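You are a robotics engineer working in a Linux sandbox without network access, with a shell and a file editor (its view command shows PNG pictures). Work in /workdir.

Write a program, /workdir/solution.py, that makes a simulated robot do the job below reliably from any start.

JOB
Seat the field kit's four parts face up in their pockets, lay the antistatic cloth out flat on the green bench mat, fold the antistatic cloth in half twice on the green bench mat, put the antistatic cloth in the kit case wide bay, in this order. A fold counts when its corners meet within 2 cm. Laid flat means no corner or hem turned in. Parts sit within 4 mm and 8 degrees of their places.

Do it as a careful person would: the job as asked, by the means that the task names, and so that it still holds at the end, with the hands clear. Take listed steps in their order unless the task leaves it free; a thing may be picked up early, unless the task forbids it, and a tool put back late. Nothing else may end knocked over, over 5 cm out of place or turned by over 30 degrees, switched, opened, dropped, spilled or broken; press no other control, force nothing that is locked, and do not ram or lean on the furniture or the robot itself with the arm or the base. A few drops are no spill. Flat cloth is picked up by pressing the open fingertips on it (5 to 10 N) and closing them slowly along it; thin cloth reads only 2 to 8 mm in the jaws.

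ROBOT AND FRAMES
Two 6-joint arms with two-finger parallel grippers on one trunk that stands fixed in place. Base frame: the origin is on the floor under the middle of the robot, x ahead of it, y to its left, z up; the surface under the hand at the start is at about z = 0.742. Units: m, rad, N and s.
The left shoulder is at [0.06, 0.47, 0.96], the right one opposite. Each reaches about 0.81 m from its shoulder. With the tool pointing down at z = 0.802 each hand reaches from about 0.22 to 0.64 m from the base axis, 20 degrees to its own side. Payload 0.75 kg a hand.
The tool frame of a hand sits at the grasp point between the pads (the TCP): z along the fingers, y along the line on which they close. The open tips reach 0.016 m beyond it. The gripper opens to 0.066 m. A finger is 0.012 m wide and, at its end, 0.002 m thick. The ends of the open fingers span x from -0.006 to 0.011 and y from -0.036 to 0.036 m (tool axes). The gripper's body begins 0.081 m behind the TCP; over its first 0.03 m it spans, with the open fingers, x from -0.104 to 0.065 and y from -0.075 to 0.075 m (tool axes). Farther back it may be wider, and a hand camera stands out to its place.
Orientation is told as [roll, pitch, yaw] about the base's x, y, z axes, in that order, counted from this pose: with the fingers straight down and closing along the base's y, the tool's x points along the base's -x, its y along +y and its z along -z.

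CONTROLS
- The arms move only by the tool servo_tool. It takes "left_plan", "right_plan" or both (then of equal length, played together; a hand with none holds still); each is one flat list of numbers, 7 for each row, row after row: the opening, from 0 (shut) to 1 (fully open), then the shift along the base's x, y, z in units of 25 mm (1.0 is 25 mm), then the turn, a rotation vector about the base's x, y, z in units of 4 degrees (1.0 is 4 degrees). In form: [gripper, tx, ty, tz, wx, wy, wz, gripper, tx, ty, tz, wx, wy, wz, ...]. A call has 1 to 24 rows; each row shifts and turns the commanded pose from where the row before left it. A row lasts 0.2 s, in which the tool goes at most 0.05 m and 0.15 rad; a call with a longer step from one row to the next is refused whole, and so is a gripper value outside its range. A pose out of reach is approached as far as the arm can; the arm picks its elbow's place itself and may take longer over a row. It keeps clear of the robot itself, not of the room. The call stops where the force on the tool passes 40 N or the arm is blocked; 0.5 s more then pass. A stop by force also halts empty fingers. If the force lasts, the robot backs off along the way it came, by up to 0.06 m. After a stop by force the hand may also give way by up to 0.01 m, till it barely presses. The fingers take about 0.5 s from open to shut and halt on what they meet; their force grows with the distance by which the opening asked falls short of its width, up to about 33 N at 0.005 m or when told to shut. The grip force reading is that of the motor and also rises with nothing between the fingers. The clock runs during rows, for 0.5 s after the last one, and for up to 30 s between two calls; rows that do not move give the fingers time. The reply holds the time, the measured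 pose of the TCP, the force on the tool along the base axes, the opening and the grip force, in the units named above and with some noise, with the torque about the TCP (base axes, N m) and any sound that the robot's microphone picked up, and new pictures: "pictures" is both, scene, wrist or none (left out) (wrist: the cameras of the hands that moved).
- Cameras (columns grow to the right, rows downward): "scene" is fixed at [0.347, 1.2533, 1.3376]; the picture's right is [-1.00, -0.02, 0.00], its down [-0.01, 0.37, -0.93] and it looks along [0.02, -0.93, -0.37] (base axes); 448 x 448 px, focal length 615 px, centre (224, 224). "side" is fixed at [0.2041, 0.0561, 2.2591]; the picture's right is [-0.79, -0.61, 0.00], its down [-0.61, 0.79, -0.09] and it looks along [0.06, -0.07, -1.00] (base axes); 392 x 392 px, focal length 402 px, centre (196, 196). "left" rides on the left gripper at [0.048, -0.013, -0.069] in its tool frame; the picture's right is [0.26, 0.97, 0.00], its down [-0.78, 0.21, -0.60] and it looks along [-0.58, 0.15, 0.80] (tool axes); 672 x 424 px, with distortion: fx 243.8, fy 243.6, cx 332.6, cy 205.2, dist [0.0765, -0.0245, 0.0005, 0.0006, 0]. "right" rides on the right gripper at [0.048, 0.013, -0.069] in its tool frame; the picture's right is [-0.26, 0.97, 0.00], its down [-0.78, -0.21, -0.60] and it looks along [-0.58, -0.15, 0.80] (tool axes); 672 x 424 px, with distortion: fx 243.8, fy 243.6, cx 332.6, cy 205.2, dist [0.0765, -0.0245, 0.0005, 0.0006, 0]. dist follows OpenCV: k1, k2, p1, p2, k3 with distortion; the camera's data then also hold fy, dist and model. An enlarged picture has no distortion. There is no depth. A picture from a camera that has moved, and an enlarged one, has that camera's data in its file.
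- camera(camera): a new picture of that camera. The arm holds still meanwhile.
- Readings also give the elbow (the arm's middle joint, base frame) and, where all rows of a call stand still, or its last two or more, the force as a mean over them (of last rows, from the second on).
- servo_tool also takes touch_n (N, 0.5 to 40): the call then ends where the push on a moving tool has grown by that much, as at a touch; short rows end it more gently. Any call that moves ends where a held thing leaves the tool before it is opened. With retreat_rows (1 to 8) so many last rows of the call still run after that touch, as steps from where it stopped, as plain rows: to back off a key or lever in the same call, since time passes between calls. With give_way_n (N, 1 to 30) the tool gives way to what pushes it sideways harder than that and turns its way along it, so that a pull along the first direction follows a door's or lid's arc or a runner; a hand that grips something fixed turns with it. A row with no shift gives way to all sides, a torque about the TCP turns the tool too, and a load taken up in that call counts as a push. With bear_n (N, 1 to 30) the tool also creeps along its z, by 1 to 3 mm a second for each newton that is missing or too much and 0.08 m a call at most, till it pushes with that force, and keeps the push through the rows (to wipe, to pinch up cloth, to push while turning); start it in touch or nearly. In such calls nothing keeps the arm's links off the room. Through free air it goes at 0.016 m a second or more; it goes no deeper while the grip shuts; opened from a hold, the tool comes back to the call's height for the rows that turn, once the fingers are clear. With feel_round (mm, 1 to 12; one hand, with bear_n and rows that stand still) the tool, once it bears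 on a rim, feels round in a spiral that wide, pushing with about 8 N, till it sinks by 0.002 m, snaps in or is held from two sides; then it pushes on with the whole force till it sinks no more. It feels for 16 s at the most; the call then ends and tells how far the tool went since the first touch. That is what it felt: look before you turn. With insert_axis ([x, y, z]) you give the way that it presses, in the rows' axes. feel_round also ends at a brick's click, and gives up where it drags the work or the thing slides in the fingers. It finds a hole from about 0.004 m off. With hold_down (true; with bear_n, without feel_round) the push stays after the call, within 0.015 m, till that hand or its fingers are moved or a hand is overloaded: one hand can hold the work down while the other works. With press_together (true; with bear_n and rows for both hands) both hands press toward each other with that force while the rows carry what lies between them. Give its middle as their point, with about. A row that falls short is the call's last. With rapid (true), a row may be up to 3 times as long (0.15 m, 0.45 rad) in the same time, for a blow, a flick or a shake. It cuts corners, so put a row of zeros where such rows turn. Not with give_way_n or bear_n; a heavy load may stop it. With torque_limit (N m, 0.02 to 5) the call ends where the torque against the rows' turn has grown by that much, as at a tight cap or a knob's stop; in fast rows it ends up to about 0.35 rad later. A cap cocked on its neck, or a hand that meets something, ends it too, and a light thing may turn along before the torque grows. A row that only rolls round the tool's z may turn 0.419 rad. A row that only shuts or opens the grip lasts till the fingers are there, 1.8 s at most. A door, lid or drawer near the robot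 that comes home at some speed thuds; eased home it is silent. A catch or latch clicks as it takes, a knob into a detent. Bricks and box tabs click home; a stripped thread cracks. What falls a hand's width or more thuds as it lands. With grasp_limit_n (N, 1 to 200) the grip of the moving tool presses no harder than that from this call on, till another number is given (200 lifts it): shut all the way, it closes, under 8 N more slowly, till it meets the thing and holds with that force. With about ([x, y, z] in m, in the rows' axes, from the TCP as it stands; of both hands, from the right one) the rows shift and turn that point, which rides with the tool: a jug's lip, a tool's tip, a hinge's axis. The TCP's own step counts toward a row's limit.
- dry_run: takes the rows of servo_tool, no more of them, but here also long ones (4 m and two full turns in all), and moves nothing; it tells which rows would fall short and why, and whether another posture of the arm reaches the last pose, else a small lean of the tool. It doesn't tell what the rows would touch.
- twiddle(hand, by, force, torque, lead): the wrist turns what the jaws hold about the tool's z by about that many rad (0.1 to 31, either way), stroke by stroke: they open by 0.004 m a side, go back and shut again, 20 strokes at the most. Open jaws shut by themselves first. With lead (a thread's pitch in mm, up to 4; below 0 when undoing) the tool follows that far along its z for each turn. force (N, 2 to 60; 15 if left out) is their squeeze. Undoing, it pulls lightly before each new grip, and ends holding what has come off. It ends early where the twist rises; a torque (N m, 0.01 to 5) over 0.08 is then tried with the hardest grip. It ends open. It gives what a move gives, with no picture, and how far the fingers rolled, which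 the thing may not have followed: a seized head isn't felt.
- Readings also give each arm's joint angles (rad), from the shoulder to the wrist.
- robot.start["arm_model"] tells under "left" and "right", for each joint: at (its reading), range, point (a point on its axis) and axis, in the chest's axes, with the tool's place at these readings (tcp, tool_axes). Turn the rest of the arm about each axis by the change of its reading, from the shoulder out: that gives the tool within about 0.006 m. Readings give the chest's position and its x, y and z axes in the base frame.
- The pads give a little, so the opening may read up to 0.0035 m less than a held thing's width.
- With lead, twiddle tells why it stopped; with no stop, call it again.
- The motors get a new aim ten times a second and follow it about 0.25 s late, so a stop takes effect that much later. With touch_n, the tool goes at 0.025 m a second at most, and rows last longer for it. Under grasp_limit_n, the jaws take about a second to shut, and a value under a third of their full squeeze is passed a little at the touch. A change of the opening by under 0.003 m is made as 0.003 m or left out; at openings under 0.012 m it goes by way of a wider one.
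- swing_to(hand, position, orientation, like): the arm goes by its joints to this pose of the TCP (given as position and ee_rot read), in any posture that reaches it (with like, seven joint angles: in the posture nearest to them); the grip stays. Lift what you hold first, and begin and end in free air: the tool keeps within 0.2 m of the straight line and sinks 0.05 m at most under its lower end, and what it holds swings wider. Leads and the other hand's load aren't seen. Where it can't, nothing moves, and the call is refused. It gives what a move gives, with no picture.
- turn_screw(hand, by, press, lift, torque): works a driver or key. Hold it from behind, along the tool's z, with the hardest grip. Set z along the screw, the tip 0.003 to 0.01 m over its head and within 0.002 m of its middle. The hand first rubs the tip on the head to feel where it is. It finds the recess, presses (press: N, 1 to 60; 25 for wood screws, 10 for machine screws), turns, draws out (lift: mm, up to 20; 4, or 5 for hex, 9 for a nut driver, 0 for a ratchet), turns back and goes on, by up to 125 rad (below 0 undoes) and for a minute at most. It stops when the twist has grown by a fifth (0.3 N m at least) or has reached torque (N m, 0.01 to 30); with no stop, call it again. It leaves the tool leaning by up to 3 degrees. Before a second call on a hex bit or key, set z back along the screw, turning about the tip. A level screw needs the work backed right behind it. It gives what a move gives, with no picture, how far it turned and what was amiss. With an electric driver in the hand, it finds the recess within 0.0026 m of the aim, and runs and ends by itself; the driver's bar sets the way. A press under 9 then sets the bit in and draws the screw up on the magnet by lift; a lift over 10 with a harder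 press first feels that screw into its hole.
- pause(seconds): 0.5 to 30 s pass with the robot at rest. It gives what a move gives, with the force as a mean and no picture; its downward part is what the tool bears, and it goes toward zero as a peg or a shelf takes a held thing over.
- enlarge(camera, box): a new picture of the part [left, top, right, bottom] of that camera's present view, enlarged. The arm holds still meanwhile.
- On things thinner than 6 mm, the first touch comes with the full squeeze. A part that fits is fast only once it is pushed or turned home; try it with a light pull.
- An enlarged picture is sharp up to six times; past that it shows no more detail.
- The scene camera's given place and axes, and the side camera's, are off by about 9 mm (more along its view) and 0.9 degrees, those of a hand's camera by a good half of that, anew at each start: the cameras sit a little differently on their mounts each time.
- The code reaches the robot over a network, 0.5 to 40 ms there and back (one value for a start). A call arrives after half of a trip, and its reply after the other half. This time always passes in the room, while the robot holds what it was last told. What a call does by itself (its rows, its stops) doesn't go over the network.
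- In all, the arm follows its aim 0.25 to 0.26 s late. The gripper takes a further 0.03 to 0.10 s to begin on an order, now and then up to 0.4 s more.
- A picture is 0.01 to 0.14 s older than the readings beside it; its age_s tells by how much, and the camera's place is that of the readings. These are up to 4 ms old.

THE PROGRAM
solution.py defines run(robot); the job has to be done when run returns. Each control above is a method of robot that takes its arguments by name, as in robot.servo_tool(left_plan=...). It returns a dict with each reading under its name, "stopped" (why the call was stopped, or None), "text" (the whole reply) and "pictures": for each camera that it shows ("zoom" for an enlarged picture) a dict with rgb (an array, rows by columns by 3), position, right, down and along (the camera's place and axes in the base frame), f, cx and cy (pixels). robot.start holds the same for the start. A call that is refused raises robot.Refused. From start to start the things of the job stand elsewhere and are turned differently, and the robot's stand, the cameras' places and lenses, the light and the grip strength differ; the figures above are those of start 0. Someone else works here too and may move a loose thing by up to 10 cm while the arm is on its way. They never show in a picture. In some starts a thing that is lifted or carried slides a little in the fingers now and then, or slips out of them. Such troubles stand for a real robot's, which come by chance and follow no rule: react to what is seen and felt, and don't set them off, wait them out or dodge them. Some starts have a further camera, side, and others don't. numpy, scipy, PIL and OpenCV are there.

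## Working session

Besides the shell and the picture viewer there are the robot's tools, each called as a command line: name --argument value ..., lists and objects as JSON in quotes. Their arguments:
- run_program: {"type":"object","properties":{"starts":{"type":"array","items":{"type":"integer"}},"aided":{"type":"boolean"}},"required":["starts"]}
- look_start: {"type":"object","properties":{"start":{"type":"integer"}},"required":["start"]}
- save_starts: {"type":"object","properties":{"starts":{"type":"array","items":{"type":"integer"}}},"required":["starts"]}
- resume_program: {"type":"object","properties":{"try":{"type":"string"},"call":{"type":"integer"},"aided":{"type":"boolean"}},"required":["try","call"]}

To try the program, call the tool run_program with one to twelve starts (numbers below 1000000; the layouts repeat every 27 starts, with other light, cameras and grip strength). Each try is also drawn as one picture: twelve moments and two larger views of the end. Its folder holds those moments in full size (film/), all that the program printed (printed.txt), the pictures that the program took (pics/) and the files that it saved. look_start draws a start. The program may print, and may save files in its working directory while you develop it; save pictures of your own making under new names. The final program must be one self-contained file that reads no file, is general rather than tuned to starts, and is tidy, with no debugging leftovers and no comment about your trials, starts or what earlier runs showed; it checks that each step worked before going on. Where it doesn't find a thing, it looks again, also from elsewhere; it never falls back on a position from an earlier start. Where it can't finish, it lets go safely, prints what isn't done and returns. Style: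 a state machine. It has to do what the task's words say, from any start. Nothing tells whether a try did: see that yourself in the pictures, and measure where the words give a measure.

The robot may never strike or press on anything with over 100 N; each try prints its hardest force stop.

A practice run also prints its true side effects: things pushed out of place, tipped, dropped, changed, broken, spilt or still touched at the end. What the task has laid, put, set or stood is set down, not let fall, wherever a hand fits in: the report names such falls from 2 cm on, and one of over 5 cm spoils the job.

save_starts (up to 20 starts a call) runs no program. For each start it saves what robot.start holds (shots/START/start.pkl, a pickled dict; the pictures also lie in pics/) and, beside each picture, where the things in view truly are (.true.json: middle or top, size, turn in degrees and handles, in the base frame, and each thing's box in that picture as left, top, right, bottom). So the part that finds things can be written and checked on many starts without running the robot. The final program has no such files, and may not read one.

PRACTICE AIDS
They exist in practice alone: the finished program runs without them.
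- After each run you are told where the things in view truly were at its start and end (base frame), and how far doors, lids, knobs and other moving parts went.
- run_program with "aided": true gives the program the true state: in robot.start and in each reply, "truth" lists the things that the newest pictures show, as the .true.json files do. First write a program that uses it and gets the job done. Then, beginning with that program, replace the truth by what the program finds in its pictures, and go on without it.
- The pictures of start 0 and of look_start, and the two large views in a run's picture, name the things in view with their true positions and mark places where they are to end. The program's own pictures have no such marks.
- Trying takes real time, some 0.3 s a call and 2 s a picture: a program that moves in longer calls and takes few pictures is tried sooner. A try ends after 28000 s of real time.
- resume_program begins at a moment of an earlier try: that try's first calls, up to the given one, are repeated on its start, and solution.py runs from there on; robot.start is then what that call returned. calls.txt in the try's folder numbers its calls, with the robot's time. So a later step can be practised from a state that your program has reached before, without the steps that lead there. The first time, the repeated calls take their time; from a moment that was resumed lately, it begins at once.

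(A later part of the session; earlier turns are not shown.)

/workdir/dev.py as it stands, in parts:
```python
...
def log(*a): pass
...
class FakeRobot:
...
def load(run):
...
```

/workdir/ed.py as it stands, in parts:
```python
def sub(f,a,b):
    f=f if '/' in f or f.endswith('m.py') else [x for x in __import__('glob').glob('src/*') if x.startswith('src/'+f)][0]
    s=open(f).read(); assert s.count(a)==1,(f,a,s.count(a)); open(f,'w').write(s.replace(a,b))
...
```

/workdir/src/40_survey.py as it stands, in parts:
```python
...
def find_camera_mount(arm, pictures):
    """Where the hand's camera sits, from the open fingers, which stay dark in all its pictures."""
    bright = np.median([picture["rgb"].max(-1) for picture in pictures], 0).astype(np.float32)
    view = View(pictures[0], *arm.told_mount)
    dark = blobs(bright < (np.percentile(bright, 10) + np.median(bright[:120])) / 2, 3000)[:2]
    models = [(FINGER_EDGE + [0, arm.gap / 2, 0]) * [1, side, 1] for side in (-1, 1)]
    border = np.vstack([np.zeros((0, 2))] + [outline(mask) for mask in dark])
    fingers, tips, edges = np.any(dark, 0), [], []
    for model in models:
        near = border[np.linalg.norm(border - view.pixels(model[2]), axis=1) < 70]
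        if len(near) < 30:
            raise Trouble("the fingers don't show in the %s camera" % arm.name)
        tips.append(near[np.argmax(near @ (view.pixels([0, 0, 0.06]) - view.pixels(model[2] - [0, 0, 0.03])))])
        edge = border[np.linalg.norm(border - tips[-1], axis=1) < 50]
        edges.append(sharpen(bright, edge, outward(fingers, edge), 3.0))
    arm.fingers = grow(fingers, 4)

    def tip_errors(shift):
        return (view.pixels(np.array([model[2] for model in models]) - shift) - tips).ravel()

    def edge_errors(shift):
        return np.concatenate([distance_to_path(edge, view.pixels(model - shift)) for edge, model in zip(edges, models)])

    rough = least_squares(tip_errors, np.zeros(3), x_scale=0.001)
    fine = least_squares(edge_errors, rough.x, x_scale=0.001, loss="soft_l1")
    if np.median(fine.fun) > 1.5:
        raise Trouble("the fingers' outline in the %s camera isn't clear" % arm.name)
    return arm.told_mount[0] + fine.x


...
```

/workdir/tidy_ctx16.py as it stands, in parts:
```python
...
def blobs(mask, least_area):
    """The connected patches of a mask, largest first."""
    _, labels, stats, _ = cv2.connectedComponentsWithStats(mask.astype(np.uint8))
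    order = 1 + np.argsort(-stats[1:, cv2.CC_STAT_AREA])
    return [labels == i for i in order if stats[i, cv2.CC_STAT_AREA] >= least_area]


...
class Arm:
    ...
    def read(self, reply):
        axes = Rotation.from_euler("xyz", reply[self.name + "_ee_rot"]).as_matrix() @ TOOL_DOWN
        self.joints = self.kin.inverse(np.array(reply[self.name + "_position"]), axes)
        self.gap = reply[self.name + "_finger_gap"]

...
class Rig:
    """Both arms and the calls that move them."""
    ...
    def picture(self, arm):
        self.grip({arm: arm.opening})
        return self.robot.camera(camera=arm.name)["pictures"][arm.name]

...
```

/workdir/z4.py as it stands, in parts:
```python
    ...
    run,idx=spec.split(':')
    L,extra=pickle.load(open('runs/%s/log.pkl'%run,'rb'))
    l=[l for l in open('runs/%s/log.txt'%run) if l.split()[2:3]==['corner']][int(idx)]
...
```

```bash
cd /workdir; cat dev.py | head -60; cat /tmp/40_old.py | sed -n 24,55p; sed -n 94,132p src/40_survey.py; cat ed.py; cat b.sh; ls runs | tail -60 | tr '\n' ' '
```

```text
import glob,pickle,sys
import numpy as np
exec([l for l in open('/workdir/src/dev_draw.py') if l.startswith('class X')][0])
def log(*a): pass
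class W: pass
exec(''.join(open(f).read() for f in sorted(glob.glob('/workdir/src/[0-9]*.py'))))
np.set_printoptions(suppress=True,precision=4,linewidth=170)
class FakeRobot:
    def __init__(s,start): s.start=start
def load(run):
    L,extra=pickle.load(open(glob.glob(f'/workdir/runs/{run}')[0]+'/log.pkl','rb'))
    for n,kw,r in L:
        for p in r['pictures'].values(): p['rgb']=cv2.imdecode(p['rgb'],1)
    st=L[0][2]
    if 'arm_model' not in st or 'left' not in st['pictures'] or 'right' not in st['pictures']: st=pickle.load(open('/workdir/shots/%s/start.pkl'%run.split('start')[1],'rb'))
    rig=Rig(FakeRobot(st))
    for a in rig.arms:
        if extra and a.name in extra: a.offsets,a.mount,a.gains=extra[a.name][:3]; a.fingers=(list(extra[a.name])+[None])[3]
    V={}
    for i,(n,kw,r) in enumerate(L):
        if 'left_position' in r: [a.read(r) for a in rig.arms]
        if n in('camera','enlarge') and kw['camera'] in('left','right'):
            a=getattr(rig,kw['camera']); V[i]=a.view(list(r['pictures'].values())[0]); V[i].pose=a.pose(); V[i].gap=a.gap; V[i].arm=a.name; V[i].truth={t['name']:t for t in r.get('truth') or []}
    return L,rig,V,extra
def ortho(v,x0,x1,y0,y1,z,res):
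    X,Y=np.meshgrid(np.arange(x1,x0,-res),np.arange(y1,y0,-res),indexing='ij')
    px=v.pixels(np.stack([X,Y,np.full_like(X,z)],-1)).astype(np.float32)
    return np.clip(cv2.remap(v.rgb,px[...,0],px[...,1],cv2.INTER_CUBIC),0,255).astype(np.uint8)
def show(ims,cols,out='/workdir/v/a.png',sc=1):
    h=max(i.shape[0] for i in ims); w=max(i.shape[1] for i in ims)
    ims=[cv2.copyMakeBorder(np.clip(i,0,255).astype(np.uint8),0,h-i.shape[0]+2,0,w-i.shape[1]+2,0) for i in ims]
    while len(ims)%cols: ims.append(np.zeros_like(ims[0]))
    m=np.vstack([np.hstack(ims[r:r+cols]) for r in range(0,len(ims),cols)])[:,:,::-1]
    cv2.imwrite(out,m if sc==1 else cv2.resize(m,None,fx=sc,fy=sc,interpolation=cv2.INTER_AREA))

def calls(L,rig,ids,arms=('left','right')):
    for i in ids:
        n,kw,r=L[i]
        if 'left_position' not in r: print(i,n); continue
        for a in rig.arms:
            if a.name in arms:
                a.read(r); p,ax=a.pose(); plan=kw.get(a.name+'_plan')
                print(i,n[:5],a.name[0],'rows',len(plan)//7 if plan else 0,'tip',p,'tilt %.2f'%np.arccos(-ax[2,2]),'q',a.joints[:3].round(2),'F',np.array(r[a.name+'_force']),'gap',a.gap,{k:v for k,v in kw.items() if 'plan' not in k},(r['stopped'] or '')[:30])
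def find_camera_mount(arm, pictures):
    """Where the hand's camera sits, from the open fingers, which stay dark in all its pictures."""
    bright = np.median([picture["rgb"].max(-1) for picture in pictures], 0).astype(np.float32)
    view = View(pictures[0], *arm.told_mount)
    fingers = blobs(bright < (np.percentile(bright, 10) + np.median(bright[:120])) / 2, 3000)[:2]
    if len(fingers) < 2:
        raise Trouble("the fingers don't show in the %s camera" % arm.name)
    arm.fingers = grow(fingers[0] | fingers[1], 4)
    fingers.sort(key=lambda mask: np.nonzero(mask)[1].mean())
    tips, edges, models = [], [], []
    for mask, side in zip(fingers, (-1, 1)):
        edge = outline(mask)
        tips.append(edge[np.argmax(edge @ (view.pixels([0, 0, 0.06]) - np.argwhere(mask).mean(0)[::-1]))])
        edge = edge[np.linalg.norm(edge - tips[-1], axis=1) < 50]
        edges.append(sharpen(bright, edge, outward(mask, edge), 3.0))
        models.append((FINGER_EDGE + [0, arm.gap / 2, 0]) * [1, side, 1])

    def tip_errors(shift):
        return (view.pixels(np.array([model[2] for model in models]) - shift) - tips).ravel()

    def edge_errors(shift):
        return np.concatenate([distance_to_path(edge, view.pixels(model - shift)) for edge, model in zip(edges, models)])

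    rough = least_squares(tip_errors, np.zeros(3), x_scale=0.001)
    fine = least_squares(edge_errors, rough.x, x_scale=0.001, loss="soft_l1")
    if np.median(fine.fun) > 1.5:
        raise Trouble("the fingers' outline in the %s camera isn't clear" % arm.name)
    return arm.told_mount[0] + fine.x


def calibrate(pictures, height):
    """Fits both arms' joint offsets and the mat's place to the mat's border in all pictures."""
        def weighed(x):
            found = errors(x)
            return np.r_[np.sign(found) * scale * np.sqrt(np.log1p((found / scale) ** 2)), 3 * (x - first) / spread]
        numbers = least_squares(weighed, numbers, x_scale=np.minimum(spread, 0.02), max_nfev=15).x
    found = abs(errors(numbers))
    if np.mean(found < 2.0) < 0.7:
        raise Trouble("the pictures of the mat don't agree")
    return Mat(*numbers[:4])


def parked(arm):
    return np.array([0.27, 0.5 * arm.side, 1.05]), tool_axes(0.0)


def hanging_from(wrist, axes, arm):
    """The pose whose wrist is at the given point."""
    return wrist + axes[:, 2] * (arm.kin.hand + TIP_LENGTH), axes


def survey(rig, nudge=0.0):
    """Views the mat from several postures of each arm and calibrates on it."""
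    border = []
    for arm in rig.arms:
        view = rig.look(arm)
        border.append(view.on_level(mat_border(view)[0], BENCH_HEIGHT)[:, :2])
    border = np.vstack(border)
    centre = np.percentile(border, [5, 95], axis=0).mean(0) if len(border) > 20 else np.array([0.5, 0.0])
    pictures = {}
    for arm, other in (rig.arms[::-1], rig.arms):
        pictures[arm], paths = [], {other: [parked(other)]}
        arm.opening = FULL_OPENING
        for radius, swing, height, twist, tilt in SURVEY_POSTURES:
            bearing = arm.bearing(centre) - arm.side * (swing + nudge)
            wrist = at(arm.kin.shoulder[:2] + radius * direction(bearing), height)
            yaw = (heading(centre - wrist[:2]) + bearing) / 2 - arm.side * twist
            rig.move({**paths, arm: [hanging_from(wrist, tool_axes(yaw, tilt), arm)]})
            pictures[arm].append(rig.picture(arm))
            paths = {}
    return calibrate(pictures, BENCH_HEIGHT)
def sub(f,a,b):
    f=f if '/' in f or f.endswith('m.py') else [x for x in __import__('glob').glob('src/*') if x.startswith('src/'+f)][0]
    s=open(f).read(); assert s.count(a)==1,(f,a,s.count(a)); open(f,'w').write(s.replace(a,b))
def between(f,a,b,new):
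    f=[x for x in __import__('glob').glob('src/*') if x.startswith('src/'+f)][0]
    s=open(f).read(); i=s.index(a); j=s.index(b,i) if b else len(s); open(f,'w').write(s[:i]+new+s[j:])
cat src/10*.py src/dev_log.py src/dev_draw.py src/[2-8]*.py $@ > solution.py && python -m py_compile solution.py
076_start37 076_start38 077_start4 078_start4 079_start4 080_start4 081_start4 082_start4 083_start0 083_start12 083_start16 083_start21 083_start24 083_start3 083_start30 083_start34 083_start5 083_start9 084_start40 084_start41 084_start42 084_start43 084_start44 084_start45 084_start46 084_start47 084_start48 084_start49 084_start50 084_start51 085_start40 086_start4 087_start4 088_start52 088_start53 088_start54 088_start55 088_start56 088_start57 088_start58 088_start59 088_start60 088_start61 088_start62 088_start70 089_start4 090_start4 091_start4 092_start63 092_start64 092_start65 092_start66 092_start67 092_start68 092_start69 092_start71 092_start72 092_start73 092_start74 092_start75 
```

```bash
cd /workdir; cp -r src src_ctx17; cat > t2.py <<'E'
from dev import *
import glob
src=open('/tmp/40_old.py').read(); i=src.index('def find_camera_mount'); j=src.index('def calibrate')
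exec(src[i:j].replace('def find_camera_mount','def old_mount'))
src=open('src/40_survey.py').read(); i=src.index('def find_camera_mount'); j=src.index('def calibrate')
for k,q in (('a',80),('b',100)):
    exec(src[i:j].replace('def find_camera_mount','def mount_'+k).replace('dark = blobs(bright < (np.percentile(bright, 10) + np.median(bright[:120])) / 2, 3000)[:2]',
     'top = np.percentile([picture["rgb"].max(-1) for picture in pictures], %d, 0); dark = blobs(top < (np.percentile(bright, 10) + np.median(bright[:120])) / 2, 3000)[:2]'%q))
for run in sorted(glob.glob('runs/092_*')+glob.glob('runs/088_*')+glob.glob('runs/084_*')+glob.glob('runs/083_*')):
    run=run[5:]
    try: L,extra=pickle.load(open('runs/%s/log.pkl'%run,'rb'))
    except Exception as e: print(run,'nolog'); continue
    L=L[:40]
    for n,kw,r in L:
        for p in r['pictures'].values(): p['rgb']=cv2.imdecode(p['rgb'],1)
    st=L[0][2]
    if 'arm_model' not in st or 'left' not in st['pictures'] or 'right' not in st['pictures']: st=pickle.load(open('/workdir/shots/%s/start.pkl'%run.split('start')[1],'rb'))
    rig=Rig(FakeRobot(st)); out=[]
    for arm in rig.arms:
        arm.gap=0.066
        pictures=[r['pictures'][arm.name] for n,kw,r in L[:40] if n=='camera' and kw['camera']==arm.name][1:7]
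        res=[]
        for f in (old_mount,mount_a,mount_b):
            try: res.append((f(arm,pictures)-arm.told_mount[0])*1e3)
            except Trouble as t: res.append(None)
        ref=next((r for r in res if r is not None),None)
        out.append(' '.join('FAIL' if r is None else '%.2f'%np.linalg.norm(r-ref) for r in res))
    print(run,' | '.join(out))
E
python t2.py
```

```text
083_start0 0.00 0.03 0.07 | 0.00 0.01 0.02
083_start12 0.00 0.10 0.29 | 0.00 0.02 0.03
083_start16 0.00 0.01 0.02 | 0.00 0.00 0.01
083_start21 0.00 0.00 0.02 | 0.00 0.01 0.01
083_start24 0.00 0.13 0.18 | 0.00 0.01 0.01
083_start3 0.00 0.13 0.23 | 0.00 0.02 0.02
083_start30 0.00 0.03 0.05 | 0.00 0.00 0.01
083_start34 0.00 0.29 0.30 | 0.00 0.00 0.02
083_start5 0.00 0.30 0.38 | 0.00 0.03 0.02
083_start9 0.00 0.06 0.08 | 0.00 0.02 0.04
084_start40 0.00 0.56 0.55 | 0.00 0.00 0.01
084_start41 0.00 0.39 0.48 | 0.00 0.00 0.01
084_start42 0.00 0.13 0.22 | 0.00 0.04 0.06
084_start43 0.00 0.65 0.67 | 0.00 0.00 0.00
084_start44 0.00 0.40 0.40 | 0.00 0.00 0.01
084_start45 0.00 0.05 0.05 | 0.00 0.01 0.01
084_start46 0.00 0.01 0.02 | 0.00 0.01 0.11
084_start47 0.00 0.06 0.11 | 0.00 0.02 0.05
084_start48 0.00 0.02 0.03 | 0.00 0.01 0.04
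084_start49 0.00 0.09 0.16 | 0.00 0.02 0.04
084_start50 0.00 1.93 1.94 | 0.00 0.01 0.04
084_start51 0.00 0.52 0.58 | 0.00 0.01 0.01
088_start52 0.00 0.40 0.42 | 0.00 0.00 0.01
088_start53 FAIL 0.00 0.06 | 0.00 0.00 0.01
088_start54 0.00 0.56 0.57 | 0.00 0.00 0.01
088_start55 0.00 0.40 0.47 | 0.00 0.00 0.01
088_start56 0.00 0.17 0.24 | 0.00 0.01 0.02
088_start57 0.00 0.35 0.36 | 0.00 0.04 0.08
088_start58 0.00 0.63 0.66 | 0.00 0.06 0.14
088_start59 0.00 0.04 0.06 | 0.00 0.00 0.01
088_start60 0.00 0.13 0.15 | 0.00 0.01 0.01
088_start61 0.00 0.19 0.21 | 0.00 0.02 0.01
088_start62 0.00 0.44 0.45 | 0.00 0.00 0.00
088_start70 0.00 0.10 0.21 | 0.00 0.01 0.01
092_start63 0.00 0.03 0.07 | 0.00 0.01 0.01
092_start64 0.00 0.05 0.12 | 0.00 0.01 0.06
092_start65 0.00 0.52 0.53 | 0.00 0.01 0.01
092_start66 0.00 0.02 0.01 | 0.00 0.03 0.03
092_start67 0.00 1.26 1.30 | 0.00 0.00 0.02
092_start68 0.00 0.16 0.18 | 0.00 0.01 0.01
092_start69 0.00 0.09 0.13 | 0.00 0.02 0.02
092_start71 0.00 0.35 0.38 | 0.00 0.05 0.09
092_start72 0.00 0.02 0.03 | 0.00 0.02 0.03
092_start73 0.00 0.52 0.55 | 0.00 0.00 0.00
092_start74 0.00 0.10 0.10 | 0.00 0.00 0.00
092_start75 0.00 0.50 0.54 | FAIL 0.00 0.02
```

```bash
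cd /workdir; cat > t2.py <<'E'
from dev import *
import glob
src=open('src/40_survey.py').read(); i=src.index('def find_camera_mount'); j=src.index('def calibrate')
base=src[i:j].replace('return arm.told_mount[0] + fine.x','return fine.x*1e3, np.mean(fine.fun), np.percentile(fine.fun,90)').replace('> 1.5','> 15')
D='dark = blobs(bright < (np.percentile(bright, 10) + np.median(bright[:120])) / 2, 3000)[:2]'
exec(base.replace('def find_camera_mount','def m0'))
exec(base.replace('def find_camera_mount','def m1').replace(D,'top = np.percentile([picture["rgb"].max(-1) for picture in pictures], 80, 0); dark = blobs(top < (np.percentile(bright, 10) + np.median(bright[:120])) / 2, 3000)[:2]'))
exec(base.replace('def find_camera_mount','def m2').replace('np.median([picture["rgb"].max(-1) for picture in pictures], 0)','np.percentile([picture["rgb"].max(-1) for picture in pictures], 80, 0)'))
for run in sorted(glob.glob('runs/092_*')+glob.glob('runs/088_start5[3-5]')+glob.glob('runs/084_start5*')):
    run=run[5:]
    L,extra=pickle.load(open('runs/%s/log.pkl'%run,'rb'))
    L=L[:40]
    for n,kw,r in L:
        for p in r['pictures'].values(): p['rgb']=cv2.imdecode(p['rgb'],1)
    st=L[0][2]
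    if 'arm_model' not in st or 'left' not in st['pictures'] or 'right' not in st['pictures']: st=pickle.load(open('/workdir/shots/%s/start.pkl'%run.split('start')[1],'rb'))
    rig=Rig(FakeRobot(st)); out=[]
    for arm in rig.arms:
        arm.gap=0.066
        pictures=[r['pictures'][arm.name] for n,kw,r in L[:40] if n=='camera' and kw['camera']==arm.name][1:7]
        res=[]
        for f in (m0,m1,m2):
            try: x,m,p=f(arm,pictures); res.append('%5.1f %5.1f %5.1f (%.2f %.2f)'%(*x,m,p))
            except Trouble as t: res.append('FAIL')
        print(run[4:],arm.name[0],' | '.join(res))
E
python t2.py
```

```text
start50 l   6.4  -0.5  -8.1 (1.97 6.10) |   5.8  -0.7  -6.3 (0.43 0.79) |   5.8  -0.7  -6.4 (0.42 0.74)
start50 r   6.6  -4.5  -0.7 (0.31 0.58) |   6.6  -4.5  -0.7 (0.31 0.57) |   6.6  -4.5  -0.7 (0.30 0.57)
start51 l   1.7   0.6  -5.7 (0.92 1.57) |   1.7   0.6  -5.5 (0.65 1.20) |   1.7   0.6  -5.5 (0.57 1.10)
start51 r  -1.9   2.0  -9.8 (0.65 1.00) |  -1.9   2.0  -9.8 (0.66 1.03) |  -1.9   2.0  -9.8 (0.65 1.01)
start53 l   1.0   3.0  -3.9 (4.75 12.66) |  -2.6   1.0   4.4 (0.37 0.96) |  -2.6   1.0   4.4 (0.25 0.53)
start53 r -12.8  -3.0  16.0 (0.29 0.53) | -12.8  -3.0  16.0 (0.29 0.53) | -12.8  -3.0  16.0 (0.30 0.54)
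start54 l  -0.6   0.8  -0.4 (1.68 6.66) |  -0.8   0.7  -0.3 (0.28 0.54) |  -0.8   0.7  -0.2 (0.26 0.47)
start54 r   1.9  -4.7   9.2 (0.86 1.67) |   1.9  -4.7   9.2 (0.86 1.67) |   1.9  -4.7   9.2 (0.86 1.64)
start55 l   1.3   2.3   2.9 (1.64 5.13) |   1.4   2.4   3.3 (0.61 1.10) |   1.4   2.4   3.3 (0.57 1.04)
start55 r  -1.4  -3.8   2.7 (0.51 0.85) |  -1.4  -3.8   2.7 (0.52 0.85) |  -1.4  -3.8   2.7 (0.52 0.88)
start63 l  -2.3   0.9  -8.1 (0.51 1.02) |  -2.3   0.9  -8.0 (0.53 1.01) |  -2.3   0.9  -8.0 (0.53 0.93)
start63 r   4.2   1.6  -0.6 (0.38 0.78) |   4.2   1.6  -0.6 (0.38 0.79) |   4.2   1.6  -0.6 (0.39 0.78)
start64 l  -0.7   1.2   6.6 (0.90 1.64) |  -0.7   1.2   6.7 (0.96 1.82) |  -0.7   1.1   6.5 (0.99 1.92)
start64 r   5.8  -1.6  -9.0 (0.39 0.74) |   5.8  -1.6  -9.0 (0.39 0.74) |   5.8  -1.6  -9.1 (0.39 0.74)
start65 l  -5.2   0.0   4.5 (2.37 8.37) |  -5.0   0.0   5.0 (0.27 0.63) |  -5.1   0.0   4.9 (0.22 0.41)
start65 r  -7.5  -7.2   0.7 (0.32 0.59) |  -7.5  -7.2   0.7 (0.32 0.59) |  -7.5  -7.2   0.7 (0.31 0.57)
start66 l   8.7  -2.2  -0.5 (0.37 0.78) |   8.7  -2.2  -0.5 (0.38 0.77) |   8.7  -2.2  -0.5 (0.38 0.73)
start66 r   5.3  -0.8   0.8 (0.70 1.28) |   5.3  -0.8   0.8 (0.69 1.27) |   5.3  -0.8   0.8 (0.69 1.28)
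start67 l  -4.4   2.5  -2.6 (1.88 4.99) |  -4.6   2.3  -1.3 (0.70 1.41) |  -4.7   2.3  -1.3 (0.67 1.14)
start67 r   4.1   1.1 -13.9 (0.28 0.67) |   4.1   1.1 -13.9 (0.28 0.67) |   4.1   1.1 -13.9 (0.28 0.65)
start68 l  -1.0   6.3  -0.3 (0.94 2.03) |  -0.9   6.3  -0.2 (0.68 1.33) |  -0.9   6.3  -0.2 (0.68 1.26)
start68 r  -1.3  -6.3   1.9 (0.60 1.07) |  -1.3  -6.3   1.9 (0.60 1.07) |  -1.3  -6.3   1.9 (0.61 1.06)
start69 l  -1.9  -3.1  -7.0 (0.40 0.97) |  -1.9  -3.1  -6.9 (0.35 0.85) |  -1.9  -3.2  -6.9 (0.26 0.55)
start69 r  -1.2   4.6   1.3 (0.38 0.67) |  -1.2   4.6   1.3 (0.38 0.67) |  -1.2   4.7   1.3 (0.38 0.67)
start71 l   0.2   0.3  -5.2 (1.52 5.75) |   0.3   0.3  -4.8 (0.29 0.62) |   0.3   0.3  -4.8 (0.26 0.55)
start71 r  -1.6   0.1  -4.5 (0.23 0.47) |  -1.6   0.1  -4.5 (0.25 0.51) |  -1.6   0.1  -4.5 (0.22 0.48)
start72 l  -6.3  -0.2   5.0 (0.44 1.10) |  -6.3  -0.2   5.0 (0.43 1.03) |  -6.4  -0.2   5.0 (0.43 0.98)
start72 r   6.8  -1.0  -3.5 (0.52 1.02) |   6.8  -1.0  -3.5 (0.52 1.02) |   6.8  -1.0  -3.6 (0.52 1.02)
start73 l  -2.1   1.4  -3.2 (0.96 1.40) |  -2.3   1.4  -2.7 (0.40 0.81) |  -2.3   1.4  -2.7 (0.40 0.70)
start73 r   1.0   3.7   1.3 (0.28 0.54) |   1.0   3.7   1.3 (0.28 0.54) |   1.0   3.7   1.3 (0.28 0.53)
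start74 l   0.5   0.4  -0.7 (0.91 2.15) |   0.4   0.3  -0.6 (0.28 0.52) |   0.4   0.3  -0.7 (0.26 0.46)
start74 r  -3.7  -2.0  -4.4 (0.19 0.40) |  -3.7  -2.0  -4.4 (0.20 0.42) |  -3.7  -2.0  -4.5 (0.19 0.43)
start75 l -16.9   8.1   7.7 (2.43 9.17) | -16.7   8.0   8.2 (0.30 0.65) | -16.7   8.0   8.2 (0.23 0.56)
start75 r   0.7   2.9 -13.0 (0.44 0.85) |   0.7   2.9 -13.0 (0.44 0.86) |   0.7   2.9 -13.0 (0.43 0.83)
```

```bash
cd /workdir; python - <<'E'
from ed import *
sub('40','''bright = np.median([picture["rgb"].max(-1) for picture in pictures], 0).astype(np.float32)''','''bright = np.percentile([picture["rgb"].max(-1) for picture in pictures], 80, 0).astype(np.float32)''')
E
cat sy2.py; cat j1m.py; for s in 63 64 65 66 67 68 69 71 72 73 74; do echo $s $(tail -n 3 runs/092_start$s/printed.txt | cut -c1-420); done
```

```text
import sys,re,numpy as np
# sy2.py RUN starts: LT RT RB relative to LB in packet frame (up = towards crease 2), per stage
def Ks(l):
    m=re.search(r'\[\[.*?\]\]',l); return np.array(eval(m.group(0))) if m else None
for st in sys.argv[2:]:
    out=[]
    for l in open('runs/%s_start%s/log.txt'%(sys.argv[1],st)):
        w=l.split()
        if len(w)<3: continue
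        if w[2]=='SEEN': flat=Ks(l)
        if w[2]=='held':
            near=np.argsort(flat[:,0]); order=[max(near[2:],key=lambda i:flat[i,1]),max(near[:2],key=lambda i:flat[i,1]),min(near[:2],key=lambda i:flat[i,1]),min(near[2:],key=lambda i:flat[i,1])]
        if w[2]=='slid': track=l[l.rindex('['):].strip().replace(' ','').split(',')[-1][:-1]
        if w[2]=='P': gap=w[8]
        if w[2]=='corner' and out: out[-1]+=' q'+','.join('%d'%float(x) for x in re.search(r'\[(.*?)\]',l).group(1).split())
        if w[2]=='RES' and w[3] in('F2','BR','ST','SQ'):
            k=Ks(l)[order][:,:2]; c=np.array(eval(l[l.index(']]')+2:l.rindex(']]')+2])); m=c.mean(0)
            i=np.argmin(np.linalg.norm(c-k[0],axis=1)); up=c[(i+1)%4]-c[i]; up=up/np.linalg.norm(up); ac=np.array([-up[1],up[0]])
            r=np.array([[(q-k[0])@up,(q-k[0])@ac] for q in k[1:]])
            out.append('%s%s %s'%(w[3],'(s%s g%.0f)'%(track,float(gap)*1e3) if w[3] in('BR','ST') else '',' '.join('%d,%d'%tuple(x) for x in r)))
    print(st,' | '.join(out))
class DevJob(Job):
    MOST_VISITS=dict(Job.MOST_VISITS,spread=22,fold_once=3,fold_again=3,stow=4)
def run(robot):
    import traceback
    W.robot=robot=Logged(robot); W.hist=[]; W.mat=None; job=DevJob(robot)
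    try: job.run()
    except Exception as e: log(traceback.format_exc()); W.hist.append('EXC '+repr(e)[:90])
    print(round(robot.t),*W.hist); saved(job.rig,W.mat)
63 done 621 P4 h2 d5 h9 F1:[16, 30] E:[5, 7] F2:8/9 BR:15/17 q9,-1:15 q11,3:16 ST:15/17 q14,0:15
64 done 912 P4 h2 d3 k4 h8 k4 h7 h9 b9 F1:[2, 8] E:[4, 10] F2:8/16 BR:17/22 q11,0:17 q10,1:15 ST:14/20 q11,0:14
65 seat_part: the strap tester isn't where it was done 1009 P5 h2 d3 k3 d3 h9 b9 F1:[23, 33] E:[9, 22] F2:18/18 BR:13/13 q11,2:13 q16,7:16 ST:16/16 q16,5:16 SQ:20/20 q17,-8:20 SQ:33/33 q15,-7:33 q16,-4:33 ST:36/36 q17,-6:36 SQ:44/44 q11,-6:44 SQ:46/46 q4,1:46 ST:30/30 q9,-4:30
66 done 895 P4 h2 d4 h4 d3 k3 d4 s3 d4 h9 F1:[14, 26] E:[2, 7] F2:6/10 BR:8/12 q3,0:8 q3,0:7 ST:7/13 q7,0:7
67 fold_again: the cloth's edge isn't in view done 1408 P4 h2 d4 k6 h9 b9 F1:[9, 22] E:[6, 9] f3 u1 d3 h7 h8 h9 b9 h9 F1:[28, 51] E:[6, 16] F2:24/25 BR:19/23 q0,4:19 q0,0:11 ST:9/19 q0,1:9
68 done 1295 P4 h2 d2 d3 k5 h9 F1:[12, 13] E:[8, 9] F2:7/10 BR:8/11 u3 d5 d4 h7 h9 h9 F1:[24, 36] E:[7, 15] F2:13/20 BR:17/25 q4,3:17 q10,5:22 ST:23/30 q15,2:23
69 done 918 P4 h2 d3 k6 h9 b8 h9 b9 h8 h9 F1:[27, 31] E:[1, 2] F2:11/22 BR:26/31 q9,7:26 q7,9:23 ST:25/31 q1,11:25
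71 seat_part: the cord reel isn't where it was done 838 P5 h2 d3 k3 d3 h5 h9 b9 F1:[16, 22] E:[2, 13] F2:9/9 BR:19/20 q8,7:19 q3,6:20 ST:22/22 q2,10:22
72 seat_part: the strap tester isn't where it was done 2202 P5 h2 d3 h8 b9 h9 F1:[18, 35] E:[4, 9] F2:20/21 BR:23/24 q11,-9:23 SQ:32/32 q10,-10:32 SQ:37/37 q0,18:37 q0,21:35 ST:35/36 q0,21:35 SQ:31/31 q11,-8:31 SQ:34/34 q11,-9:34 q17,-4:31 ST:31/31 q17,-5:31 SQ:37/37 q11,-19:37 SQ:47/47 q0,14:47 ST:37/37 q21,-22:37 ST:64/64 d3 d3 k5 s4 k2 d3 k4 k4 s4 h8 h9 h9 h9 b9 h9 F1:[22, 37] E:[11, 23] F2:6/14 BR:7/13 q4,0:7 q10,-4:13 ST:18/20 q16,-9:18
73 seat_part: the fuse pack isn't where it was done 794 P5 h2 d3 d4 k6 h9 b9 F1:[18, 30] E:[6, 9] F2:9/11 BR:8/10 q4,0:8 q14,-1:14 ST:20/21 q19,-4:20
74 spread: the cloth slipped out of a hand done 1604 P6 h3 d4 h7 h8 h9 b9 F1:[9, 19] E:[9, 9] F2:7/10 BR:13/16 q6,4:13 q14,-1:22 ST:16/17 q18,11:23 ST:23/25 ST:100/100 d4 k4 h5 s3 h7 h9 b9 F1:[21, 28] E:[4, 9] F2:8/9 BR:9/11 q7,0:9 q10,-2:10 ST:14/16 q14,-4:14
```

```bash
cd /workdir; python sy2.py 092 63 64 65 66 67 68 69 71 72 73 74 | cut -c1-900
```

```text
63 F2 2,-6 -4,-4 2,-2 | BR(s18 g7) 2,-1 -3,7 6,13 q9,-1 q11,3 | ST(s29 g4) 1,0 -3,7 10,10 q14,0
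64 F2 2,0 -2,3 5,3 | BR(s22 g9) 3,2 0,8 12,12 q11,0 q10,1 | ST(s21 g9) 0,3 -3,7 10,9 q11,0
65 F2 -2,9 3,-6 5,-1 | BR(s24 g4) -1,11 8,3 9,6 q11,2 q16,7 | ST(s28 g4) -3,12 10,7 11,8 q16,5 | SQ -14,13 -1,8 0,8 q17,-8 | SQ -27,18 -13,14 -12,14 q15,-7 q16,-4 | ST(s23 g7) -31,15 -17,12 -15,12 q17,-6 | SQ -39,19 -27,15 -30,17 q11,-6 | SQ -42,18 -36,18 -38,21 q4,1 | ST(s25 g2) -22,20 -15,19 -15,20 q9,-4
66 F2 1,-1 -1,-2 1,2 | BR(s23 g7) 1,0 -1,-1 1,5 q3,0 q3,0 | ST(s25 g6) 0,0 0,0 5,2 q7,0
67 F2 -5,2 -1,-1 -23,4 | BR(s28 g3) -5,5 -1,2 -16,10 q0,4 q0,0 | ST(s40 g4) -3,5 -1,1 -4,7 q0,1
68 F2 -3,0 -5,4 0,0 | BR(s31 g8) -1,2 -4,5 1,0 | F2 -2,3 -2,12 1,11 | BR(s22 g9) -2,5 -2,15 5,15 q4,3 q10,5 | ST(s32 g3) 0,3 5,13 17,15 q15,2
69 F2 2,0 -2,8 6,8 | BR(s24 g4) 2,1 1,20 12,23 q9,7 q7,9 | ST(s28 g3) 1,2 -2,21 5,24 q1,11
71 F2 1,3 -2,6 4,2 | BR(s31 g3) 1,3 -1,19 6,15 q8,7 q3,6 | ST(s32 g4) 0,3 -6,20 -2,18 q2,10
72 F2 3,-1 -9,14 -1,2 | BR(s29 g4) 2,0 -9,20 2,16 q11,-9 | SQ 1,1 -17,26 -7,24 q10,-10 | SQ 0,2 -23,28 -16,29 q0,18 q0,21 | ST(s26 g4) 0,2 -21,28 -12,31 q0,21 | SQ 0,-2 -23,19 -12,18 q11,-8 | SQ -1,-2 -25,21 -12,17 q11,-9 q17,-4 | ST(s26 g4) 0,0 -19,24 -1,22 q17,-5 | SQ -1,-1 -27,24 -14,11 q11,-19 | SQ -3,0 -36,30 -29,24 q0,14 | ST(s21 g7) -4,1 -24,27 -3,18 q21,-22 | ST(s1 g3) 6,29 -34,-19 -17,-17 | F2 -3,-2 -2,2 -5,2 | BR(s27 g9) -3,-2 -2,4 0,0 q4,0 q10,-4 | ST(s30 g3) -4,0 -1,6 12,-5 q16,-9
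73 F2 -6,5 -8,2 -5,3 | BR(s32 g8) -4,6 -5,3 -2,3 q4,0 q14,-1 | ST(s25 g7) -6,4 0,2 12,-1 q19,-4
74 F2 -3,0 -7,1 -4,2 | BR(s32 g7) -2,2 -4,12 1,12 q6,4 q14,-1 | ST(s37 g3) -1,7 -1,16 4,15 q18,11 | ST(s24 g4) 1,8 5,16 15,16 | ST(s6 g4) 2,23 8,51 35,93 | F2 -1,3 1,0 0,7 | BR(s21 g4) -1,4 1,1 5,6 q7,0 q10,-2 | ST(s30 g3) 0,3 0,1 13,1 q14,-4
```

```bash
cd /workdir; cat src/50_pinch.py; grep -n "def travel" -A32 src/30_rig.py
```

```text
# ---------------------------------------------------------------- taking up cloth

GRIPPER_BODY = np.array([[x, y * side, -0.097] for x, y in ((-0.104, 0.04), (0.0, 0.075), (0.065, 0.05)) for side in (1, -1)])
LEAST_HAND_GAP = 0.012
EMPTY_JAWS = 0.0005
KIT_HEIGHT = 0.042


def leaned(axes, towards, angle):
    """The tool with its body leaning towards a level direction."""
    return turn(np.cross(UP, at(unit(towards), 0)) * angle) @ axes


def outside(frame, points, half, centre=0.0):
    """How far the points lie outside an oblong; negative within it."""
    return (abs(frame.to_local(points)[..., :2] - centre) - half).max(-1)


def headroom(mat, tip, axes):
    """How far the gripper's body stays above the bench, and above the case with the parts in it."""
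    points = tip + GRIPPER_BODY @ axes.T
    over_case = outside(mat.case, points, CASE.size[:2] / 2) < 0.025
    over_parts = mat.case.to_local(points)[:, 0] < BAY_CENTRE[0] - BAY_HALF + 0.01
    return (points[:, 2] - mat.level - over_case * np.where(over_parts, KIT_HEIGHT, CASE.size[2])).min()


def bare_for_fingers(mat, points):
    return bool(np.all((outside(mat.case, points, CASE.size[:2] / 2) > 0.012) | (outside(mat.case, points, BAY_HALF, BAY_CENTRE) < -0.012)))


def within_reach(arm, tip, yaw, mat, leans=(), forwards=None):
    """The pose nearest to the wanted one that the arm reaches with the gripper's body clear."""
    bearing = arm.bearing(tip)
    outwards = direction(bearing)
    changes = sorted(itertools.product(np.arange(-0.6, 1.5, 0.05), (0, 0.3, 0.6, 1.0)), key=lambda c: abs(c[0]) + c[1])
    for shortfall in np.arange(0, 0.4, 0.01):
        for tilt, untwist in changes:
            axes = tool_axes(bearing + np.clip(yaw - bearing, untwist - 2.9, 2.9 - untwist))
            for towards, angle in (*leans, (-(outwards if forwards is None else forwards), tilt)):
                axes = leaned(axes, towards, angle)
            point = tip - at(outwards, 0) * shortfall
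            rise = max(0, 0.008 - headroom(mat, point, axes))
            if rise < 0.012 + shortfall and arm.reaches(point + rise * UP, axes):
                return point + rise * UP, axes
    raise Trouble("the %s hand can't get there" % arm.name)


def shifted(arm, shift):
    """The tool's pose moved by the shift, leaning back or falling short as its reach demands."""
    tip, axes = arm.pose()
    outwards = direction(arm.bearing(tip))
    for shortfall, tilt in itertools.product(np.arange(0, 0.1, 0.01), np.arange(0, 0.3, 0.05)):
        pose = tip + shift - at(outwards, 0) * shortfall, leaned(axes, -outwards, tilt)
        if arm.reaches(*pose):
            return pose
    return tip + shift, axes


class Pinch:
    """Cloth is taken at an edge: the inner finger lands a bite inside it and the outer one a margin outside.

    With a margin the outer finger sweeps the edge up, with all its layers, while the inner one stays put.
    Without one both fingers stand on the cloth and gather its top layer.
    """

    FORCE, OVERSLIDE, LEAST_GAP = 5, 0.0, 0.0012

    def __init__(self, edge, inward, bite, margin=0.006):
        self.edge, self.inward, self.bite, self.margin = edge, unit(inward), bite, margin
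        self.scoops = margin > 0
        self.opening = self.yaw = self.tilt = self.closing = self.pose = self.held = self.spot = None

    def plan(self, arm, mat, lean=0.0):
        """Finds a pose with both fingertips on the level and room to press. Tells whether there is one."""
        bearing = arm.bearing(self.edge)
        off_line = wrap(bearing - heading(self.inward) - np.pi / 2, np.pi)
        choices = itertools.product(np.arange(0, min(0.7, abs(off_line)) + 0.01, 0.1),
                                    np.arange(lean, 0.76, 0.05))
        for twist, tilt in sorted(choices, key=lambda choice: 2 * choice[0] + choice[1]):
            self.yaw = bearing - off_line + twist * np.sign(off_line)
            self.closing = direction(heading(self.inward) + twist * np.sign(off_line))
            margin = self.margin + 0.005 * np.tan(twist) * self.scoops
            self.opening = self.bite + margin
            tip, axes = at(self.edge + self.closing * (self.bite - margin) / 2, mat.level), tool_axes(self.yaw, tilt)
            if (all(arm.reaches(tip + axes[:, 2] * depth, axes) for depth in (0.02, -0.05))
                    and arm.joints_for(tip, axes)[2] > 0.62 and headroom(mat, tip, axes) > 0.006
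                    and bare_for_fingers(mat, self.edge + np.outer([-margin, self.bite], self.closing))):
                self.pose, self.tilt = (tip + 0.006 * UP, leaned(axes, -self.closing, self.roll(0))), tilt
                return True
        return False

    def roll(self, share):
        """The lean that keeps the outer finger on the mat when this share of the opening is closed."""
        return self.scoops * min((0.002 - 0.001 * share) / (self.opening * (1 - share) + 0.002), 0.3)

    def roll_rows(self, arm, angle, shift=np.zeros(3), count=2):
        spin = np.cross(at(self.closing, 0), UP) * angle
        return [(arm.opening, (shift + 1e-4 * UP - np.cross(spin, self.pose[1] @ arm.TIP)) / count, spin / count)] * count

    def slide(self):
        return at(self.closing, 0) * (self.opening / 2 + self.OVERSLIDE) * self.scoops


class OverhangPinch(Pinch):
    """For two layers that jut over the mat's edge: the outer finger runs below the mat's top till it has met them."""

    FORCE, LEAST_GAP = 7, 0.00195

    def roll(self, share):
        return 0.003 / self.opening * (self.opening * (1 - share) > self.bite - 0.005)


class CreasePinch(Pinch):
    """For the crease that wraps all four layers: the tool slides a little farther, so as not to draw the top one back."""

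    OVERSLIDE = 0.007


def plan_pinches(rig, mat, pinches):
    """Plans the pinches so that the two grippers stay apart. Tells whether that works."""
    for lean in np.arange(0, 0.72, 0.05):
        if not all(pinch.plan(arm, mat, lean) for arm, pinch in pinches.items()):
            return False
        poses = [[(pinches[arm].pose[0] + shift, pinches[arm].pose[1]) for shift in (0.03 * UP, pinches[arm].slide())]
                 if arm in pinches else [arm.pose()] for arm in rig.arms]
        if min(hand_gap(*pair) for pair in itertools.product(*poses)) > LEAST_HAND_GAP:
            return True
    return False


def close_on_cloth(rig, pinches):
    """Presses the open fingers down, then in turns slides each tool as its pinch asks and shuts it a little."""
    force = max(pinch.FORCE for pinch in pinches.values())
    start = {arm: arm.pose()[0] for arm in pinches}
    rig.grip({arm: arm.opening for arm in pinches}, 7, bear_n=force)
    pressed = {arm: arm.pose()[0] for arm in pinches}  # dev
    led = {arm: np.zeros(3) for arm in pinches}
    count = int(np.ceil(max(pinch.opening for pinch in pinches.values()) / 0.006))
    track = {arm: [] for arm in pinches}  # dev

    def slid(arm):
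        return (arm.pose()[0] - start[arm]) * [1, 1, 0]
    for step in range(count - 1):
        for attempt in range(2):
            rows = {}
            for arm, pinch in pinches.items():
                way = at(pinch.closing, 0)
                behind = pinch.slide() * (step + 1) / (count - 0.5) - slid(arm)
                lead = np.clip(behind @ way, 0, 0.006) * way + 0.9 * (behind - (behind @ way) * way)
                if attempt and np.linalg.norm(lead) < 0.002:
                    continue
                lead += way * 0.0025 * pinch.scoops * (step == 0)
                led[arm] += lead
                roll = pinch.roll((step + 0.5) / count) - pinch.roll(max(step - 0.5, 0) / count)
                rows[arm] = pinch.roll_rows(arm, roll * (not attempt), lead)
            if rows and rig.shift(rows, bear_n=force):
                led = {arm: slid(arm) for arm in pinches}
                rig.grip({arm: arm.opening for arm in pinches}, 4, bear_n=force)
        rig.shift({arm: [(pinch.opening * (1 - (step + 1) / count) * (step < count - 2), np.zeros(3))]
                   for arm, pinch in pinches.items()})
        for arm in pinches: track[arm].append(int(round(slid(arm)[:2] @ pinches[arm].closing * 1e3)))  # dev
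    for arm, pinch in pinches.items():
        pinch.held = arm.pose()[0][:2]
        pinch.spot = start[arm][:2] + pinch.closing * pinch.opening / 2
        log('slid', arm.name, (pressed[arm] - start[arm])[:2] @ pinch.closing, slid(arm)[:2] @ pinch.closing, pinch.opening / 2, 'across', cross(pinch.closing, slid(arm)), (pinch.spot - pinch.edge) @ pinch.closing, track[arm])
    rig.shift({arm: [(0, at(0.6 * (slid(arm) - led[arm]), 0.008))] + [(0, 3e-5 * UP)] * 2 for arm in pinches})


def take_up(rig, mat, choices, lift=0.035):
    """Tries each arm's pinches in turn till all hold cloth. Returns the pinches that hold, or None."""
    waiting, held = {arm: list(pinches) for arm, pinches in choices.items()}, {}
    heights = 0.09, 0.025
    while waiting and all(waiting.values()):
        pinches = {arm: rest.pop(0) for arm, rest in waiting.items()}
        if not plan_pinches(rig, mat, pinches):
            log('no pose')
            break

        def above(height):
            return {arm: (pinch.pose[0] + height * UP, pinch.pose[1]) for arm, pinch in pinches.items()}
        for arm, pinch in pinches.items():
            arm.opening, arm.yaw = pinch.opening, pinch.yaw
            draw([(pinch.pose[0][:2], arm.yaw, pinch.opening)])
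        if rig.move({arm: [above(height)[arm] for height in heights] for arm in pinches}, 0.2):
            break
        heights = 0.025,
        rig.settle(above(0.018), 0.002, 2)
        rig.move({arm: [pose] for arm, pose in above(0).items()}, 0.06)
        rig.settle(above(0), 0.0015, 4)
        close_on_cloth(rig, pinches)
        rig.move({arm: [(at(pinch.held, mat.level + lift), pinch.pose[1])] for arm, pinch in pinches.items()}, 0.06)
        for arm, pinch in pinches.items():
            log('P', arm.name, 'scoop' if pinch.scoops else 'ridge', pinch.bite, 'tilt %.2f' % np.arccos(-pinch.pose[1][2, 2]), arm.gap, 'OK' if arm.gap > pinch.LEAST_GAP else 'fail')
            if arm.gap > pinch.LEAST_GAP:
                held[arm] = pinch
                del waiting[arm]
    if waiting:
        let_go(rig, list(choices))
        return None
    return held


def let_go(rig, arms, away=(0.0, 0.0), opening=0.028, clear=0.012):
    """Opens the fingers while drawing them away from the cloth's edge, and lifts the hands once they are clear of it."""
    for arm in arms:
        arm.opening = opening
    rig.move({arm: [shifted(arm, at(away, 0) * 0.012)] for arm in arms}, 0.03)
    rig.grip({arm: opening for arm in arms})
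    rig.move({arm: [shifted(arm, at(away, 0) * clear + height * UP) for height in (0.02, 0.07)] for arm in arms}, 0.12)


def withdraw(rig, arm, opening=0.02):
    """Lets go with a leaning hand: the upper finger lifts, then both slide back along their own length."""
    axes = arm.pose()[1]
    arm.opening = opening
    rig.move({arm: [shifted(arm, axes[:, 1] * np.sign(axes[2, 1]) * opening / 2)]}, 0.03)
    rig.move({arm: [shifted(arm, -0.025 * axes[:, 2])]}, 0.05)
    rig.move({arm: [shifted(arm, 0.07 * UP)]}, 0.12)


class Pair:
    """Both hands with cloth between them, moved as one. Its angle is that of the line from right to left."""

    def __init__(self, rig, mat, held):
        self.rig, self.mat = rig, mat
        left, right = (held[arm].held for arm in rig.arms)
        self.centre, self.span = (left + right) / 2, distance(left, right)
        self.angle = np.pi / 2 + wrap(heading(left - right) - np.pi / 2)
        self.twists = {arm: arm.yaw - self.angle for arm in rig.arms}

    def poses(self, centre, height, angle, pitch=(0.0, 0.0), splay=(0.0, 0.0), turns=(0.0, 0.0)):
        """Pitch leans the tools' bodies to the left of the line; splay leans them apart, more so where needed."""
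        along = direction(angle)
        for more in np.arange(0, 1.0, 0.1):
            poses = {arm: within_reach(arm, at(centre + along * arm.side * self.span / 2, self.mat.level + height),
                                       angle + self.twists[arm] + own_turn, self.mat,
                                       [(along * arm.side, own_splay + more), (left_of(along), own_pitch)])
                     for arm, own_pitch, own_splay, own_turn in zip(self.rig.arms, pitch, splay, turns)}
            if hand_gap(*poses.values()) > LEAST_HAND_GAP:
                return poses
        raise Trouble("the hands have no room side by side")

    def carry(self, stations, speed):
        poses = [self.poses(*station) for station in stations]
        stop = self.rig.move({arm: [pose[arm] for pose in poses] for arm in self.rig.arms}, speed)
        if stop:
            raise Trouble("carrying the cloth: " + stop)
        if min(arm.gap for arm in self.rig.arms) < EMPTY_JAWS:
            raise Trouble("the cloth slipped out of a hand")


def put_cloth_down(rig, mat):
    """Whatever cloth the hands still hold is brought over the mat, lowered and let go."""
    holding = [arm for arm in rig.arms if arm.opening == 0 and arm.gap > EMPTY_JAWS]
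    empty = [arm for arm in rig.arms if arm not in holding]
    for arm in empty:
        arm.opening = FULL_OPENING
        rig.move({arm: [shifted(arm, 0.06 * UP)]})
        rig.move({arm: [parked(arm)]})
    if holding:
        tips = np.array([arm.pose()[0] for arm in holding])
        middle = tips.mean(0)
        over = at(np.clip(middle[:2], mat.centre - [0.1, 0.1], mat.centre + [0.0, 0.05]), middle[2]) - middle
        for shift in (over, (mat.level + 0.025 - tips[:, 2].min()) * UP):
            rig.move({arm: [shifted(arm, shift)] for arm in holding}, 0.1)
        let_go(rig, holding)
163:    def travel(self, goals, speed=0.22):
164-        """A move through free air. After a stop the hands rise a little and try once more."""
165-        if self.move({arm: [goal] for arm, goal in goals.items()}, speed):
166-            steps = {arm: 0.03 * (UP - at(direction(arm.bearing(arm.pose()[0])), 0)) for arm in goals}
167-            self.move({arm: [(arm.pose()[0] + step, arm.pose()[1])] for arm, step in steps.items()})
168-            stop = self.move({arm: [goal] for arm, goal in goals.items()}, speed / 2)
169-            if stop:
170-                raise Trouble("on the way: " + stop)
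171-
172-    def settle(self, goals, within=0.0015, tries=5):
173-        """Corrects what friction leaves between the tools and their goals."""
174-        for _ in range(tries):
175-            astray = {arm: [goal] for arm, goal in goals.items() if self.miss(arm, goal) > within}
176-            if not astray or self.move(astray):
177-                break
178-
179-    def creep(self, arm, tip, ways):
180-        """Goes the last millimetres only forwards along the ways, so that no joint turns back against its friction."""
181-        for _ in range(10):
182-            left = np.maximum(ways @ (tip - arm.pose()[0]), 0)
183-            left *= left > [0.0004, 0.0004, 0.001]
184-            if not left.any() or self.shift({arm: [(arm.opening, 0.6 * left @ ways)]}):
185-                break
186-        return tip - arm.pose()[0]
187-
188-    @staticmethod
189-    def miss(arm, goal):
190-        tip, axes = arm.pose()
191-        return max(np.linalg.norm(goal[0] - tip), 0.08 * np.linalg.norm(turn_vector(goal[1] @ axes.T)))
192-
193-    def grip(self, openings, rows=1, **options):
194-        for arm, opening in openings.items():
195-            arm.opening = float(np.clip(opening, 0, FULL_OPENING))
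```

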